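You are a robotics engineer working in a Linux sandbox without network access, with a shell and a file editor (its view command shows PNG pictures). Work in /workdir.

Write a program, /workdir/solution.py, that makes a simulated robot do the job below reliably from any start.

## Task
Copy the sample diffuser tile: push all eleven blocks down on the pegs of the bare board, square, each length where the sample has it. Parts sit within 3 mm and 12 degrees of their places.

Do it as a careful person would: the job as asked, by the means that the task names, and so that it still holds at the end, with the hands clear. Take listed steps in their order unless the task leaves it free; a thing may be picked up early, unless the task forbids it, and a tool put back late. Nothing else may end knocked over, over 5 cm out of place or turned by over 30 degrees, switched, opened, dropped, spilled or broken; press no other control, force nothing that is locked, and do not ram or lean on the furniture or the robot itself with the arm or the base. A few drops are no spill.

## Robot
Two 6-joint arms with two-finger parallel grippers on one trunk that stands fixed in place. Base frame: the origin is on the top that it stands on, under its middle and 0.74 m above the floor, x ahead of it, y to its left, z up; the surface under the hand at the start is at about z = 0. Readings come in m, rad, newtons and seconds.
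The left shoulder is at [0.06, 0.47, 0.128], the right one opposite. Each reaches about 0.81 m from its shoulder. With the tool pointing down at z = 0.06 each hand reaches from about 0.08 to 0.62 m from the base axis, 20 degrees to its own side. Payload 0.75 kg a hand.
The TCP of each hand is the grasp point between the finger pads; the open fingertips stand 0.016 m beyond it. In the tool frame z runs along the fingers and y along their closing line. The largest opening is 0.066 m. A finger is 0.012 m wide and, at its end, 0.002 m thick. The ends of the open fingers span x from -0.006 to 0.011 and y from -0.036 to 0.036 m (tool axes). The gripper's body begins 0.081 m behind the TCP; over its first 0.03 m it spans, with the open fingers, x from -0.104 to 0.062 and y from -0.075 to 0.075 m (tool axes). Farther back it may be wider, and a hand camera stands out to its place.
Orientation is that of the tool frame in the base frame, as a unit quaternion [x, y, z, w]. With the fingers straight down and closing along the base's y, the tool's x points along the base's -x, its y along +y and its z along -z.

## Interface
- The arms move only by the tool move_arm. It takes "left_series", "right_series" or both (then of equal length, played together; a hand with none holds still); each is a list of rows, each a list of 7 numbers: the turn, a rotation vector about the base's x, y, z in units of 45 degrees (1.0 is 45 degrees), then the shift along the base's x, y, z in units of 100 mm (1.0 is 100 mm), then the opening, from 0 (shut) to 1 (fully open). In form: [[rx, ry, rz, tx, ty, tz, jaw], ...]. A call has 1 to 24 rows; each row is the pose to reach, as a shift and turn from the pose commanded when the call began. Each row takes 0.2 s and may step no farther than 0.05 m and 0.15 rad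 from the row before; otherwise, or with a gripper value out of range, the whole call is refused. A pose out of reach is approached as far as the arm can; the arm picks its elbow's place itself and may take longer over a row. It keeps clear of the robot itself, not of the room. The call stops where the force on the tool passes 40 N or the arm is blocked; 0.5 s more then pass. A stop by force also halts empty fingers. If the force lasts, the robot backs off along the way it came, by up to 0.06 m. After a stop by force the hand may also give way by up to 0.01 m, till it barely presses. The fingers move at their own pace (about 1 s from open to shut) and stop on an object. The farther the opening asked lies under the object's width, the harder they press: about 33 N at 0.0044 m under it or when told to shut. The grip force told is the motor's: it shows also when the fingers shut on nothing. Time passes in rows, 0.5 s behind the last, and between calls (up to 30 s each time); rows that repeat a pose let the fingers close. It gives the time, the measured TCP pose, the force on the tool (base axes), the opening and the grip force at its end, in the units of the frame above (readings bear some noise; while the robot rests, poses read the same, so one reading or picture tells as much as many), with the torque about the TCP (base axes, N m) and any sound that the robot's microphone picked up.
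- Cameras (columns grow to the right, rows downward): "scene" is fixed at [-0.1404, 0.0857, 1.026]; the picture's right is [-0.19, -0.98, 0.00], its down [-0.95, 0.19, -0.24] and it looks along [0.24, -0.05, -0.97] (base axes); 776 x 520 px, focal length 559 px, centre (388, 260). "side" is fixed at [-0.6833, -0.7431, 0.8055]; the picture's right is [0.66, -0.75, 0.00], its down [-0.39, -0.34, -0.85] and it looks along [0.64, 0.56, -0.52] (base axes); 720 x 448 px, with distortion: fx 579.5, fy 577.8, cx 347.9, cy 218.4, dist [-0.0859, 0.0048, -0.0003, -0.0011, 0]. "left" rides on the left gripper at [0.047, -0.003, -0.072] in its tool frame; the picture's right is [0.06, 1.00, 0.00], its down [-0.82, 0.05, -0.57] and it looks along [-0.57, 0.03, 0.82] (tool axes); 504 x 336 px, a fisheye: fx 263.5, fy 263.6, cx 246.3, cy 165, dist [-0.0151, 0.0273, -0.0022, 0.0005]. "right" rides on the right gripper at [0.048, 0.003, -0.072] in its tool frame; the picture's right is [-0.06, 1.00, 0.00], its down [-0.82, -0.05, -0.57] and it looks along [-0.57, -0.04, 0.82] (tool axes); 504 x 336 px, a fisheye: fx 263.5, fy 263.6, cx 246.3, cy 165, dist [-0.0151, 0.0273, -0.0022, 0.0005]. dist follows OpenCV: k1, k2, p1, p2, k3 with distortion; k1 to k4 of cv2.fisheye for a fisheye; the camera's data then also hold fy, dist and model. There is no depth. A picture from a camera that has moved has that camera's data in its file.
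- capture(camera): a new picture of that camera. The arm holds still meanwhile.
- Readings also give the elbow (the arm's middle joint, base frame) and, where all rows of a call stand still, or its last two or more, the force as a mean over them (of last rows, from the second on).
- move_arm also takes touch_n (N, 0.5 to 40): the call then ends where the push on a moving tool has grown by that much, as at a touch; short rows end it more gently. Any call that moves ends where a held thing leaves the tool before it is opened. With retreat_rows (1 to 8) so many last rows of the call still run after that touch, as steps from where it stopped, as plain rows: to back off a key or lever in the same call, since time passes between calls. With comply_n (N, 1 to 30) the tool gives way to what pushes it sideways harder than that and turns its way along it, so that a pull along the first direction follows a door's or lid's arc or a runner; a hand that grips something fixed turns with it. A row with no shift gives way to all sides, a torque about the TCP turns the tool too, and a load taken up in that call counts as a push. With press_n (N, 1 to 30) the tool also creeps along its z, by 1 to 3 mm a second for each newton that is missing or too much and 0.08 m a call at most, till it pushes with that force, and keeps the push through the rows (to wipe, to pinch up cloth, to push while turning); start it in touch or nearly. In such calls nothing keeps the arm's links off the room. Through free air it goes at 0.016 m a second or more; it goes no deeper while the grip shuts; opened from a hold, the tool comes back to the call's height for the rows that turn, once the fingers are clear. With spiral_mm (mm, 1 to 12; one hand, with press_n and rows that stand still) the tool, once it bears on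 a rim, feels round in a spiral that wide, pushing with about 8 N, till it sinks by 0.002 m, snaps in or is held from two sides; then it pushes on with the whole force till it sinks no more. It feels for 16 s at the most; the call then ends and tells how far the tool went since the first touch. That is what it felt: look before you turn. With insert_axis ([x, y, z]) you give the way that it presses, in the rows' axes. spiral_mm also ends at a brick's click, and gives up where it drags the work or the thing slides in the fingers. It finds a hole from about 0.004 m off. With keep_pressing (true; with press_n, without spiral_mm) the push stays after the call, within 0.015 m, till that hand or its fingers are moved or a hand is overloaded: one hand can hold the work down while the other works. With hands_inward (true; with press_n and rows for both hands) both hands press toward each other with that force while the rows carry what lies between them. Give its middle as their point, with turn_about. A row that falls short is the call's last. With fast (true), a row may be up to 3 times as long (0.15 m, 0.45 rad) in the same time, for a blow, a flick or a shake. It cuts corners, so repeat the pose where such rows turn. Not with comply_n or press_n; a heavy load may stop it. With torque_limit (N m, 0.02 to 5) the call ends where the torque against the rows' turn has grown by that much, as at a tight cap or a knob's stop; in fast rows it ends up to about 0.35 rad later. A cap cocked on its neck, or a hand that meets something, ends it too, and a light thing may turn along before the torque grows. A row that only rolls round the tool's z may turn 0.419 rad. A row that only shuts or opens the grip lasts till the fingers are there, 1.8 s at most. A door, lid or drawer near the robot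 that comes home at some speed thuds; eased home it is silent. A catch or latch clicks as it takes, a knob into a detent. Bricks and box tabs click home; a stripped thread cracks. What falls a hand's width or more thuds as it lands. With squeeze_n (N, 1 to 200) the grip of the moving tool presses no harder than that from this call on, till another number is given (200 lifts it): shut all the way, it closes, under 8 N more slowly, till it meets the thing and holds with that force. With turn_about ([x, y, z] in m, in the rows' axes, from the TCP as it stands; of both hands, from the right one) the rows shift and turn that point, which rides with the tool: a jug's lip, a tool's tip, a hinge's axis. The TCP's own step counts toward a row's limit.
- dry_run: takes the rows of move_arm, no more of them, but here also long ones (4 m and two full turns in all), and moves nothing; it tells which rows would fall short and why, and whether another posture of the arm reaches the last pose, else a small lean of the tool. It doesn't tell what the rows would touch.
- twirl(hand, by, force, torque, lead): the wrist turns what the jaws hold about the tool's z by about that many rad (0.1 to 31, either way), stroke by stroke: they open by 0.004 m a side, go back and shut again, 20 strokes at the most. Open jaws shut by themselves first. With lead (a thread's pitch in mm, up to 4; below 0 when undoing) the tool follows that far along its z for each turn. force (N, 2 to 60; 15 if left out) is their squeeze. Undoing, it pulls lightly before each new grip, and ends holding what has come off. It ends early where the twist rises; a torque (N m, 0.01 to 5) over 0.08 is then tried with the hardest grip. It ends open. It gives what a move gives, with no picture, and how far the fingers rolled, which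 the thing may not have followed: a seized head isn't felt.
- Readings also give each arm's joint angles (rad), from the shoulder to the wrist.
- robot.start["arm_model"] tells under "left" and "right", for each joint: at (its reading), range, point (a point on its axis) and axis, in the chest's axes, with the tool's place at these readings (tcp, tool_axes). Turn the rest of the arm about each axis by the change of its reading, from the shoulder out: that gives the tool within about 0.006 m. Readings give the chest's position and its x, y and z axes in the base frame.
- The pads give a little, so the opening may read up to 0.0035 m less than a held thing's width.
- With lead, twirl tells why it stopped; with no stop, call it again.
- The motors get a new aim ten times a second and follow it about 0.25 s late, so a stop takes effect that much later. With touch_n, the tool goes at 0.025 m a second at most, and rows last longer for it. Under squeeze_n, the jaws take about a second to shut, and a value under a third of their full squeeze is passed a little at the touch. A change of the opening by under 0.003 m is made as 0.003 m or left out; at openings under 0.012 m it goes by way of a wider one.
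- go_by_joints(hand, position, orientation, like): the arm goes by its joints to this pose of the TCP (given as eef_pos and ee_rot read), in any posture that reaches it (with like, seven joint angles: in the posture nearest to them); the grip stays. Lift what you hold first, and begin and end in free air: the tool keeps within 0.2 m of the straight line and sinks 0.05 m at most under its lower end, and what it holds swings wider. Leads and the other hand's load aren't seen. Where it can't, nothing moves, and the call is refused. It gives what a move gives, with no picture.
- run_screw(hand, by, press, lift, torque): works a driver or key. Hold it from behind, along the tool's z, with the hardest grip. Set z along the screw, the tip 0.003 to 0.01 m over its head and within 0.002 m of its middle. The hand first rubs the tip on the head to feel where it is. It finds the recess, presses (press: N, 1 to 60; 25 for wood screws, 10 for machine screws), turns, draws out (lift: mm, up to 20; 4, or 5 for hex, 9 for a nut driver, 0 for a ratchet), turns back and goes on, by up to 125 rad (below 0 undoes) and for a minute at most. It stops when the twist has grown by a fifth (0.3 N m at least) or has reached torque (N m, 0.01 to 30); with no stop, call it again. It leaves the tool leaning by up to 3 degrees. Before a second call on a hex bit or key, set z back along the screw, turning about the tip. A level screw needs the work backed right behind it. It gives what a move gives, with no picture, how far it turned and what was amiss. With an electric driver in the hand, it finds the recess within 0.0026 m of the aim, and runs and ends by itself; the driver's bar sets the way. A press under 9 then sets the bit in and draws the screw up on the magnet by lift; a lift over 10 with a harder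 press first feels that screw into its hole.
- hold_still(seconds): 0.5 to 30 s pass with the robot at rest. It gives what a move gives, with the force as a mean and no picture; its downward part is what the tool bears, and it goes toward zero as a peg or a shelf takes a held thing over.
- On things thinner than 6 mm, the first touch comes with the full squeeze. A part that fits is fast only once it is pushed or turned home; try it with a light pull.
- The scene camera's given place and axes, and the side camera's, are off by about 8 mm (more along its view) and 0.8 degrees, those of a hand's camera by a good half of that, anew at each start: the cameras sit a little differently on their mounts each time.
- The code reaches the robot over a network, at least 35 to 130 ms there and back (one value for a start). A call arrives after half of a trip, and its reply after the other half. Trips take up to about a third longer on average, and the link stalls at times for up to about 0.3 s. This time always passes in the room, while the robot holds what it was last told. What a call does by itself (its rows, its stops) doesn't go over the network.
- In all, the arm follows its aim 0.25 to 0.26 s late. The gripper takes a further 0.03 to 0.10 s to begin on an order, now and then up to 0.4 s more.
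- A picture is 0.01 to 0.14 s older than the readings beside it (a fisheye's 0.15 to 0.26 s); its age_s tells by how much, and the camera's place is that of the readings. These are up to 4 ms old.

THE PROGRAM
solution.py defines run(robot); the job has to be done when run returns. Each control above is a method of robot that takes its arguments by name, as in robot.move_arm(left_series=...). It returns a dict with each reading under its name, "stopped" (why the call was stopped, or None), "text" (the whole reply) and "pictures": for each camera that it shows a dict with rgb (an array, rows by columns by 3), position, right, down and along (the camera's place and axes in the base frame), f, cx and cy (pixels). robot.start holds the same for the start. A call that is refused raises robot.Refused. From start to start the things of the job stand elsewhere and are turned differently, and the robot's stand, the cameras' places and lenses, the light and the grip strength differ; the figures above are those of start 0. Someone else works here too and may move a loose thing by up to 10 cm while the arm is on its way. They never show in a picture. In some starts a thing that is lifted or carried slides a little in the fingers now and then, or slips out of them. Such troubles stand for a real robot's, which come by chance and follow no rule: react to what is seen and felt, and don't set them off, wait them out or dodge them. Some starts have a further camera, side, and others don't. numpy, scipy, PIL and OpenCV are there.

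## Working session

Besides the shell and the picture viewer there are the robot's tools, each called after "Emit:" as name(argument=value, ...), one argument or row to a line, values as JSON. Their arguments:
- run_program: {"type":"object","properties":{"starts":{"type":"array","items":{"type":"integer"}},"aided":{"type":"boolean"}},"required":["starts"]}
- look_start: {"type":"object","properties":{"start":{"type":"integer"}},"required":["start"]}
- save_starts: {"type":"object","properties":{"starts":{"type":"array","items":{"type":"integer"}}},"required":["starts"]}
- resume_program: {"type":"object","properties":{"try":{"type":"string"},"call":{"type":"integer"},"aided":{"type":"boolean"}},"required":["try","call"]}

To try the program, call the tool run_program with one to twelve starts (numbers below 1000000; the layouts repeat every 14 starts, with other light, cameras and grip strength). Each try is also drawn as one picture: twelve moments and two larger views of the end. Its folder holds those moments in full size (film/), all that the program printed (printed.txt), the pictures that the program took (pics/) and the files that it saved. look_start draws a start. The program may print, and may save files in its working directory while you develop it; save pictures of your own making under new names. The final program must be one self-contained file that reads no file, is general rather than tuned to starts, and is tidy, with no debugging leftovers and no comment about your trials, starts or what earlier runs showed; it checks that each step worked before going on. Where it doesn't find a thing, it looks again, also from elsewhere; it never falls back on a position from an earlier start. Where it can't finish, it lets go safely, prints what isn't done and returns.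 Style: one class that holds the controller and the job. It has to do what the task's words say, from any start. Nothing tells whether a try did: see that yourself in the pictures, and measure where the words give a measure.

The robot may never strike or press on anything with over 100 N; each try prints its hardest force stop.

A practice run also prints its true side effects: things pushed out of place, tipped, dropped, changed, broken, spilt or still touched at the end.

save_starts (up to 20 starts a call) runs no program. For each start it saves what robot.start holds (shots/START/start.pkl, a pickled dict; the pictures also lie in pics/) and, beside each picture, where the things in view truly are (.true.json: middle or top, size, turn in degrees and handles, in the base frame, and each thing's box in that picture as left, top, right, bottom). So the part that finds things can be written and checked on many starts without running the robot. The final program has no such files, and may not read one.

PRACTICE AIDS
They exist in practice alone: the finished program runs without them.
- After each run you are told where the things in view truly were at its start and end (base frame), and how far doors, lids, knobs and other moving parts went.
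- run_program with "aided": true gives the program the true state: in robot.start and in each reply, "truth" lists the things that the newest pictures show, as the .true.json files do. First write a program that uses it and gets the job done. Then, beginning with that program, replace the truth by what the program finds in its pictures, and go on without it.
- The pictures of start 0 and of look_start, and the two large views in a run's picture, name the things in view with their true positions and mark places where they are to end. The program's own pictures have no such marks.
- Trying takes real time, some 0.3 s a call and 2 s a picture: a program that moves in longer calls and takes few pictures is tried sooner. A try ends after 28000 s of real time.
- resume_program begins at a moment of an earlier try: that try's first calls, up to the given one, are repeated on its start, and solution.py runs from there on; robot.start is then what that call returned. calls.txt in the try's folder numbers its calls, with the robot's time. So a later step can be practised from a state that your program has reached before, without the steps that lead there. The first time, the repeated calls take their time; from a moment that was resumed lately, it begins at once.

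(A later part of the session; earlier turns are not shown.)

```bash
cd /workdir; cat src/c_job.py src/d_look.py
```

```text
# --------------------------------------------------------------------------------------------- the robot

class TileBuilder:
    """The controller of both arms and the job. A step that fails raises RuntimeError and is tried anew."""

    def __init__(self, robot):
        self.robot = robot
        self.arms = [self.make_arm('left', 1), self.make_arm('right', -1)]
        self.take_readings(robot.start)
        self.scene = Record(T=camera_pose(robot.start['pictures']['scene']), white=None)
        self.board = None
        self.pattern, self.seated = {}, {}  # by cell: the length that belongs there, the block that is there
        self.loose, self.sample, self.sign, self.carton = [], [], [], []

    def make_arm(self, name, side):
        start = self.robot.start
        model, chest = start['arm_model'][name], frame(start['chest axes'], start['chest position'])
        at, limits, points, axes = (np.array(model[key])[JOINTS] for key in ('at', 'range', 'point', 'axis'))
        home = chest @ frame(model['tool_axes'], model['tcp'])
        mount = invert(home) @ camera_pose(start['pictures'][name])
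        return Record(name=name, side=side, at=at, limits=limits, points=apply(chest, points), home=home,
                      axes=axes @ chest[:3, :3].T / np.linalg.norm(axes, axis=1, keepdims=True),
                      told_mount=mount, mount=None, white=None, jaw=1.0, held=None, grip=None,
                      aim=at, friction=np.c_[SAG, PLAY], sightings=[], tried=[],
                      doubt=np.array([np.diag([0.008 ** 2, (0.3 * play) ** 2]) for play in PLAY]))

    # ----------------------------------------------------------------------------------------- moving

    def take_readings(self, reply):
        for arm in self.arms:
            arm.q = np.array(reply[arm.name + '_joint angles'])[JOINTS]
            arm.opening = reply[arm.name + '_gripper_width']
            arm.force = np.array(reply[arm.name + '_contact_force'])

    def misreading(self, arm, q):
        """The errors of the joints and of the arm's place near these readings, as the pictures have shown."""
        if not arm.sightings:
            return np.zeros(9)
        places, errors = (np.array(column) for column in zip(*arm.sightings))
        apart = (((np.array([q, places[-1]])[:, None] - places) * (1, 1, 1, 1, 1, 0.3)) ** 2).sum(2)
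        weights = 1 / (apart + 0.2 ** 2) ** 2
        here, latest = weights @ errors / weights.sum(1, keepdims=True)
        return here + (errors[-1] - latest) * np.exp(-apart[0, -1] / 0.4 ** 2)

    def tool(self, arm):
        """Where the tool truly is."""
        return corrected(arm, arm.q, self.misreading(arm, arm.q))[0]

    def rows(self, arm, aims):
        poses = forward(arm, np.vstack([arm.aim, aims]))[0]
        change = gap(poses[1:], poses[0])
        for before, turn in zip(change[:, 3:], change[1:, 3:]):
            if before @ turn < -2:  # past half a turn: keep counting the same way round
                turn *= 1 - 2 * np.pi / np.linalg.norm(turn)
        rows = np.c_[change[:, 3:] / (np.pi / 4), 10 * change[:, :3], np.full(len(change), arm.jaw)]
        return {arm.name + '_series': rows.tolist()}

    def play(self, arm, aims, **options):
        """Command a series of joint aims. Returns whether the series ran to its end."""
        poses = forward(arm, np.vstack([arm.aim, aims]))[0]
        counts = 1 + (strides(gap(poses[1:], poses[:-1])) / 1.4).astype(int)
        aims = np.concatenate([np.linspace(a, b, n + 1)[1:] for a, b, n in zip([arm.aim, *aims], aims, counts)])
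        for first in range(0, len(aims), 24):
            reply = self.robot.move_arm(**self.rows(arm, aims[first:first + 24]), **options)
            self.take_readings(reply)
            arm.aim = aims[first:first + 24][-1]
            short = 'out of reach' in reply['text']
            whole = not (short or reply['stopped'])
            arm.tried += arm.tried[-1:] * (2 * short)
            if options or not whole:
                self.reset_aim(arm)
            if arm.held and arm.opening < 0.8 * SIDE:
                arm.held, arm.jaw = None, OPENING / FULL_OPENING
                raise RuntimeError('the block slipped out of the hand')
            if not whole:
                return False
        return True

    def reset_aim(self, arm):
        """Command a known pose that keeps the arm where it is, for the rows that follow to count from."""
        for arm.aim in (arm.q + arm.friction[:, 0], arm.q):
            T = forward(arm, arm.aim[None])[0][0]
            try:
                return self.take_readings(self.robot.go_by_joints(
                    hand=arm.name, position=T[:3, 3].tolist(), like=np.insert(arm.aim, 2, 0).tolist(),
                    orientation=Rotation.from_matrix(T[:3, :3]).as_quat().tolist()))
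            except self.robot.Refused:
                arm.doubt[:, 0, 0] += PLAY ** 2

    def follow(self, arm, path, free=True):
        """Take the joint readings along a path, aiming beyond it by the lag that friction causes."""
        lag, way, aims = arm.aim - arm.q, np.zeros(6), []
        for step, q in zip(np.diff(np.vstack([arm.q, path]), axis=0), path):
            moving = np.minimum(np.abs(step) / 0.001, 1)
            way += moving * (np.sign(step) - way)
            lag = lag + moving * (arm.friction[:, 0] + np.sign(step) * arm.friction[:, 1] - lag)
            aims.append(q + lag)
        arm.doubt[:, 0, 0] += (0.01 * np.linalg.norm(path[-1] - arm.q)) ** 2 + (0.2 * SCATTER) ** 2
        if not self.play(arm, np.array(aims + aims[-1:])):
            raise RuntimeError(f'the {arm.name} arm was stopped on its way')
        for j in np.flatnonzero((np.abs(way) > 0.9) & (free and np.linalg.norm(arm.force) < 10)):
            h = np.array([1, way[j]])
            gain = arm.doubt[j] @ h / (h @ arm.doubt[j] @ h + SCATTER[j] ** 2)
            arm.friction[j] += gain * (arm.aim[j] - arm.q[j] - h @ arm.friction[j])
            arm.doubt[j] -= np.outer(gain, h @ arm.doubt[j])
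        arm.friction = np.clip(arm.friction, np.c_[SAG - 0.02, 0.4 * PLAY], np.c_[SAG + 0.02, 2 * PLAY])

    def readings_for(self, arm, poses, give=0.06):
        """The joint readings that put the true tool at these poses, in steps as short as rows.

        A pose that would stretch the arm too far is drawn toward the shoulder, by so much at most.
        """
        q, path = arm.q, []
        for T in np.repeat(in_steps(np.concatenate([self.tool(arm)[None], poses])), 2, axis=0):
            error = self.misreading(arm, q)
            for distance in np.arange(0, give, 0.004):
                joints, reached = inverse(arm, drawn_in(arm, pose([-error[6:]]) @ T, distance), q + error[:6], 0)
                if reached[0] and joints[0, 2] > 0.3:
                    break
            else:
                raise RuntimeError(f'the way is out of reach of the {arm.name} arm')
            q = joints[0] - error[:6]
            path.append(q)
        return np.array(path[1::2])

    def glide(self, arm, *poses):
        self.follow(arm, self.readings_for(arm, np.array(poses)))

    def nudge(self, arm, goal, point, slack, free=True):
        """A small move toward a tool pose, by just those joints that gain more than their scatter costs.

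        The slack tells what errors matter, in the turn and in the place of the given point.
        """
        T, J = corrected(arm, arm.q, self.misreading(arm, arm.q))
        lever, wanted = point - T[:3, 3], gap(goal, T)
        J[:3] += np.cross(J[3:].T, lever).T
        wanted[:3] += np.cross(wanted[3:], lever)
        J, wanted = J / slack[:, None], wanted / slack
        steps = []
        for used in itertools.product((0, 1), repeat=6):
            step = np.linalg.lstsq(J * used, wanted, rcond=None)[0]
            steps.append((((J @ step - wanted) ** 2).sum() + ((J * used * SCATTER) ** 2).sum(), step))
        step = min(steps[1:], key=lambda pair: pair[0])[1]
        step /= max(1, np.abs(step).max() / 0.25)
        count = 1 + int(np.abs(step).max() / 0.04)
        self.follow(arm, arm.q + np.outer(np.arange(1, count + 1) / count, step), free)

    def set_opening(self, arm, opening):
        arm.jaw = opening / FULL_OPENING
        self.play(arm, np.array([arm.aim] * 3))

    def bodies(self):
        return self.tile() + self.loose + self.scenery()

    def scenery(self):
        return self.sample + self.sign + self.carton

    def tile(self):
        return [self.board, *self.seated.values()] if self.board else []

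    def route(self, arm, start, goal, load=None, without=None):
        """Tool poses from start to goal that pass round the robot and low over all else, with a load."""
        ends = inverse(arm, np.array([start, goal]))[0]
        points = gripper_points(FULL_OPENING)
        if load is not None:
            points = np.concatenate([points, load - SLIDE * start[2, :3]])
        along, way = np.linspace(0, 1, 41)[:, None], goal[:3, 3] - start[:3, 3]
        poses = forward(arm, ends[0] + along * (ends[1] - ends[0]))[0]
        poses[:, :3, 3] = start[:3, 3] + along * way
        bulges = grid([0, 0.03, 0.06, 0.1], np.arange(-0.09, 0.1, 0.03), [0]).reshape(-1, 3)
        choices = pose(bulges[:, None] * np.sin(np.pi * along)) @ poses
        crowding = (np.maximum(0.07 - room(arm, choices, points), 0) ** 3).mean(1)
        poses = choices[(crowding + 1e-3 * (bulges ** 2).sum(1)).argmin()]
        places = apply(poses, points)
        lack = (relief([b for b in self.bodies() if b is not without], 0.018)(places) - places[..., 2]).max(1)
        needed = maximum_filter1d(poses[:, 2, 3] + lack + CLEARANCE, 5)
        height = np.maximum(poses[:, 2, 3], needed)
        poses[:, 2, 3] = np.minimum(np.maximum.accumulate(height), np.maximum.accumulate(height[::-1])[::-1])
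        return np.concatenate([poses, [goal]])

    def travel(self, arm, goal):
        load = apply(arm.grip @ invert(arm.held.T), corners(arm.held)) if arm.held else None
        self.glide(arm, *self.route(arm, self.tool(arm), goal, load))

    def make_way(self, arm=None):
        """Park the arms other than this one."""
        for other in self.arms:
            if other is not arm and np.linalg.norm(gap(rest_pose(other), self.tool(other))[:3]) > 0.05:
                self.travel(other, rest_pose(other))

    # ---------------------------------------------------------------------------------------- looking

    def capture(self, camera):
        return self.robot.capture(camera=camera)['pictures'][camera]

    def locate(self, view, doubt, reaches, slide):
        """Fit the camera and the map to a picture.

        If they match badly, begin again from the camera's best slide, then with the tile pushed a little each way.
        """
        tile, bodies = self.tile(), self.tile() + self.loose
        groups = [([body], middle(body), spread(0.0002, yaw=1)) for body in tile[1:]]
        groups += [([body], middle(body), spread(0.003, 0.003 * body.tumbled, 4 * body.tumbled, 4))
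                   for body in self.loose]
        groups += [(tile, middle(self.board), spread(0.001, yaw=0.4)), (None, view.T[:3, 3], doubt)]
        before, camera, best = [body.T for body in bodies], view.T, None
        for wide, push in [(False, 0), (True, 0)] + [(False, 0.004 * quarter[:3, 0]) for quarter in QUARTERS]:
            for body, T in zip(bodies, before):
                body.T = pose(push) @ T if body in tile else T
            view.T = camera
            if wide:
                view.T = invert(best_slide(view, bodies, slide)) @ camera
            edges = fit(view, bodies, groups, (16, 10, 6, 3, 2) if wide else reaches)
            if best is None or share(edges.found) > share(best[0].found) + 0.05:
                best = edges, view.T, [(body.T, body.seen) for body in bodies]
            if share(edges.found) > 0.85:
                break
        view.edges, view.T, results = best
        view.match = share(view.edges.found)
        view.tile_match = share(view.edges.found[view.edges.owner < len(tile)])
        for body, old, (new, body.seen) in zip(bodies, before, results):
            body.T = new if view.match > 0.45 and (body.seen > 0.55 or body in tile) else old
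        for cell, body in self.seated.items():
            body.T = on_table(*apply(self.board.T, CELLS)[cell, :2], yaw_of(body.T)) @ pose(PLATE[2] * UP)

    def hand_view(self, arm):
        """A hand camera's view, without the fingers."""
        picture = self.capture(arm.name)
        if arm.mount is None:
            arm.mount = calibrate_mount([picture, self.robot.start['pictures'][arm.name]], arm.told_mount,
                                        arm.opening)
        view = make_view(picture, self.tool(arm) @ arm.mount, arm.white)
        arm.white = view.white
        for side in (1, -1):
            line = finger_line(arm.opening, side, np.arange(0, len(FINGER) - 0.9, 0.25))
            cover(view, project(picture, apply(invert(arm.mount), line)))
        return view

    def look(self, arm):
        """Take a hand picture. It corrects the hand's pose, the map and the hold on the block."""
        whole = self.hand_view(arm)
        view = Record(**vars(whole))
        if arm.held:
            arm.held.T = self.tool(arm) @ arm.grip
            spots = pixels(view, apply(arm.held.T, outline(arm.held, view, 8)[0]))
            cover(view, cv2.convexHull(np.float32(spots))[:, 0])
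        moved = np.linalg.norm(arm.q - arm.sightings[-1][0]) if arm.sightings else 1
        doubt = min(1, 0.15 + 2 * moved) * spread(0.01, 0.008, 2.5, 2.5)
        self.locate(view, doubt, (16, 10, 6, 3, 2) if moved > 0.1 else (6, 3, 2), 0.02 if arm.sightings else 0.06)
        view.q = arm.q
        if view.match > 0.45:
            self.note_sighting(arm, view)
        if arm.held:
            self.measure_hold(arm, whole)
        return view

    def note_sighting(self, arm, view):
        """Note the likeliest errors that put the hand camera where a view has it."""
        error = np.zeros(9)
        for _ in range(4):
            T, J = corrected(arm, view.q, error)
            J = np.c_[J, np.eye(6, 3)] * MISREADING
            error = MISREADING * (np.linalg.pinv(J) @ (gap(view.T @ invert(arm.mount), T) + J @ (error / MISREADING)))
        arm.sightings = [old for old in arm.sightings if np.linalg.norm(old[0] - view.q) > 0.1] + [(view.q, error)]

    def measure_hold(self, arm, view):
        """Find how the held block sits between the pads, also after it has slid or swung."""
        view.T, to_tool = arm.mount, invert(self.tool(arm))
        behind = [Record(**{**vars(other), 'T': to_tool @ other.T}) for other in self.tile() + self.loose]
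        body, before = block(arm.held.kind, None), between_pads(arm.grip)
        freedom = np.r_[0.002, 0.0004, 0.002, np.array([0.5, 3, 0.5]) * DEGREE]

        def refit(start, others, reaches):
            body.T = start
            found = fit(view, others + [body], [([body], PAD * UP, freedom)], reaches).found.sum()
            moved = np.linalg.norm(corners(body) - corners(block(body.kind, before)), axis=1).mean()
            return Record(merit=body.seen - 6 * min(moved, 0.03), seen=body.seen, found=found, grip=body.T)

        best = refit(before, behind, (5, 3, 2))
        if best.seen < 0.8:
            slides = grid([-0.005, 0, 0.005], [0], np.arange(-0.008, 0.017, 0.004), [0],
                          np.arange(-30, 31, 10) * DEGREE, [0]).reshape(-1, 6)
            other = max((refit(start, [], (10, 5, 2)) for start in shifted(before, slides, PAD * UP)),
                        key=lambda result: result.merit)
            other = refit(between_pads(other.grip), behind, (5, 3, 2))
            best = other if other.merit > best.merit + 0.05 and other.found > best.found + 10 else best
        arm.held.seen, arm.grip = best.seen, best.grip if best.seen > 0.5 else before

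    def overviews(self):
        """Views of the whole table: the scene camera's with the arms out of the way, then each hand's."""
        self.make_way()
        view = make_view(self.capture('scene'), self.scene.T, self.scene.white)
        self.scene.white = view.white
        yield view
        for arm in self.arms:
            self.make_way(arm)
            self.travel(arm, pose((0.2, 0.12 * arm.side, 0.27)) @ DOWN)
            yield self.hand_view(arm)

    def take_stock(self, view):
        """Strike blocks off the map where a picture shows bare table, and add those that it shows anew."""
        self.loose = [body for body in self.loose if body.tumbled or rim_votes(view, body, 0.006).mean() > -0.3]
        self.add_flat(view, False, 0.8)
        if self.pattern:
            self.add_flat(view, True, 0.8)
            for kind in self.lacking():
                body = find_tumbled(view, kind, self.tile() + self.loose, self.scenery())
                if body and body.seen > 0.8:
                    self.add(view, body)
            self.add_flat(view, True, 0.65)
        self.add_flat(view, False, 0.6)

    def add_flat(self, view, lying, needed):
        """Add lacking blocks that stand or lie on the table, if so much of their outline is seen."""
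        found = []
        for kind in self.lacking():
            size = (LENGTH[kind], SIDE, SIDE) if lying else (SIDE, SIDE, LENGTH[kind])
            attitudes = QUARTERS[:1 + (LENGTH[kind] < SIDE)] @ laid(kind) if lying else QUARTERS[:1]
            found += [(score, block(kind, T @ attitude)) for score, T in footprints(view, kind, size, self.bodies(), 6)
                      for attitude in attitudes if score > 0.7]
        for _, body in sorted(found, key=lambda pair: -pair[0]):
            if (body.kind in self.lacking() and vacant(middle(body), self.bodies(), 0.014)
                    and in_sight(view, middle(body), self.scenery())):
                fit(view, self.tile() + self.loose + [body], [([body], middle(body), spread(0.004, yaw=15))],
                    (8, 4, 2, 2))
                if body.seen > needed and rim_votes(view, body, 0.005).mean() > 0.3:
                    self.add(view, body)

    def add(self, view, body):
        body.doubtful = np.linalg.norm(middle(body) - view.T[:3, 3]) > 0.25
        body.hole_unknown = not standing(body)
        self.loose.append(body)

    def lacking(self):
        """The lengths of which fewer blocks are known than the sample has."""
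        known = [body.kind for body in self.loose + list(self.seated.values()) + [arm.held for arm in self.arms]
                 if body]
        return [kind for kind in LENGTH if known.count(kind) < list(self.pattern.values()).count(kind)
                or not self.pattern]

    def search(self):
        """Look from close by for blocks that are lacking: on the board, then all over the table."""
        for station, arm in itertools.product((None, *STATIONS), self.arms[::-1]):
            if self.lacking():
                self.take_stock(self.view_from(arm, *station) if station else self.view_board(arm))

    def view_from(self, arm, place, yaw, lean):
        """A hand's view from a place on its own side."""
        self.make_way(arm)
        place = pose(np.multiply(place, (1, arm.side, 1)), yaw * arm.side * DEGREE * UP)
        self.travel(arm, place @ pose(rotation=(0, -lean * DEGREE, 0)) @ DOWN)
        return self.look(arm)

    def view_board(self, arm):
        """A hand's view of the board and, behind it, of the sample."""
        self.make_way(arm)
        self.travel(arm, pose(self.board.T[:3, 3] + (-0.01, 0.03 * arm.side, 0.2), (0, 12 * DEGREE, 0)) @ DOWN)
        view = self.look(arm)
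        if view.match < 0.45:
            raise RuntimeError('the hand does not see the board')
        return view

    def map_scenery(self, views):
        """Map the sign from the first of the views that shows it, and the carton from the best."""
        known, pattern = [self.board] + self.sample, [body.kind for body in self.sample[1:]]
        self.sign = next(filter(None, (find_sign(view, pattern, known) for view in views)), [])
        self.carton = find_carton(views, known + self.sign)
        self.loose = [body for body in self.loose if vacant(middle(body), self.scenery(), 0)]

    def survey(self):
        """Map the board, the blocks and the things about them, and read the sample."""
        for overview in self.overviews():
            score, T = footprints(overview, 'beige', PLATE, [], 1, 0.003)[0]
            if score > 0.6:
                break
        else:
            raise RuntimeError('the bare board is not to be seen')
        self.board, self.loose, self.sign, self.carton = box('beige', PLATE, T), [], [], []
        fit(overview, [self.board], [([self.board], middle(self.board), spread(0.005, yaw=5))])
        self.sample = find_sample(overview, [self.board])
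        self.map_scenery([overview])
        self.take_stock(overview)

        self.board.pegs = list(range(len(CELLS)))
        views, shade = [], np.zeros(len(CELLS))
        for arm in self.arms:
            views.append(self.view_board(arm))
            shade += peg_shade(views[-1], self.board)
        self.board.pegs.remove(shade.argmin())
        self.centre_map(views, overview)
        self.map_scenery([overview] + [self.view_from(arm, *AHEAD) for arm in self.arms[::-1]])

        for view in [overview] + views:
            fit(view, self.sample, [(None, middle(self.sample[0]), spread(0.005, 0.002, 0.3, 2))])
        kinds = [body.kind for body in read_tile([overview] + views, self.sample[0].T)[1][1:]]
        if LENGTH[kinds[shade.argmin()]] > LENGTH[kinds[::-1][shade.argmin()]]:
            kinds.reverse()
        self.pattern = {cell: kinds[cell] for cell in self.board.pegs}

    def centre_map(self, views, overview):
        """Shift the map, which the scene camera drew, to where the hands place it on average."""
        errors = [gap(forward(arm, view.q[None])[0][0], view.T @ invert(arm.mount))[:3]
                  for arm, view in zip(self.arms, views)]
        shift = pose(np.mean(errors, 0) * (1, 1, 0))
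        for thing in self.bodies() + views + [overview, self.scene]:
            thing.T = shift @ thing.T
        for arm, view in zip(self.arms, views):
            self.note_sighting(arm, view)

    def find_board(self, view):
        """Find the board in an overview, also if it has been moved. Tells whether it is seen."""
        tile, before = self.tile(), self.board.T

        def match():
            return share(fit(view, tile, [(tile, middle(self.board), spread(0.01, yaw=8))]).found), self.board.T

        results = [match()]
        if results[0][0] < 0.75:
            for _, T in [(0, before)] + footprints(view, 'kit', PLATE, self.scenery(), 2, 0.004):
                self.move_tile(on_table(*T[:2, 3], yaw_of(before) + wrapped(yaw_of(T) - yaw_of(before))))
                self.move_tile(best_slide(view, tile, 0.036, 25) @ self.board.T)
                results.append(match())
        best, T = max(results, key=lambda pair: pair[0])
        self.move_tile(T if best > 0.55 else before)
        if np.linalg.norm(gap(self.board.T, before)[:3]) > 0.01:
            for arm in self.arms:  # the later sightings may have taken the board's move for the hand's
                del arm.sightings[1:]
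        return best > 0.55

    def move_tile(self, T):
        motion = T @ invert(self.board.T)
        for body in self.tile():
            body.T = motion @ body.T
```

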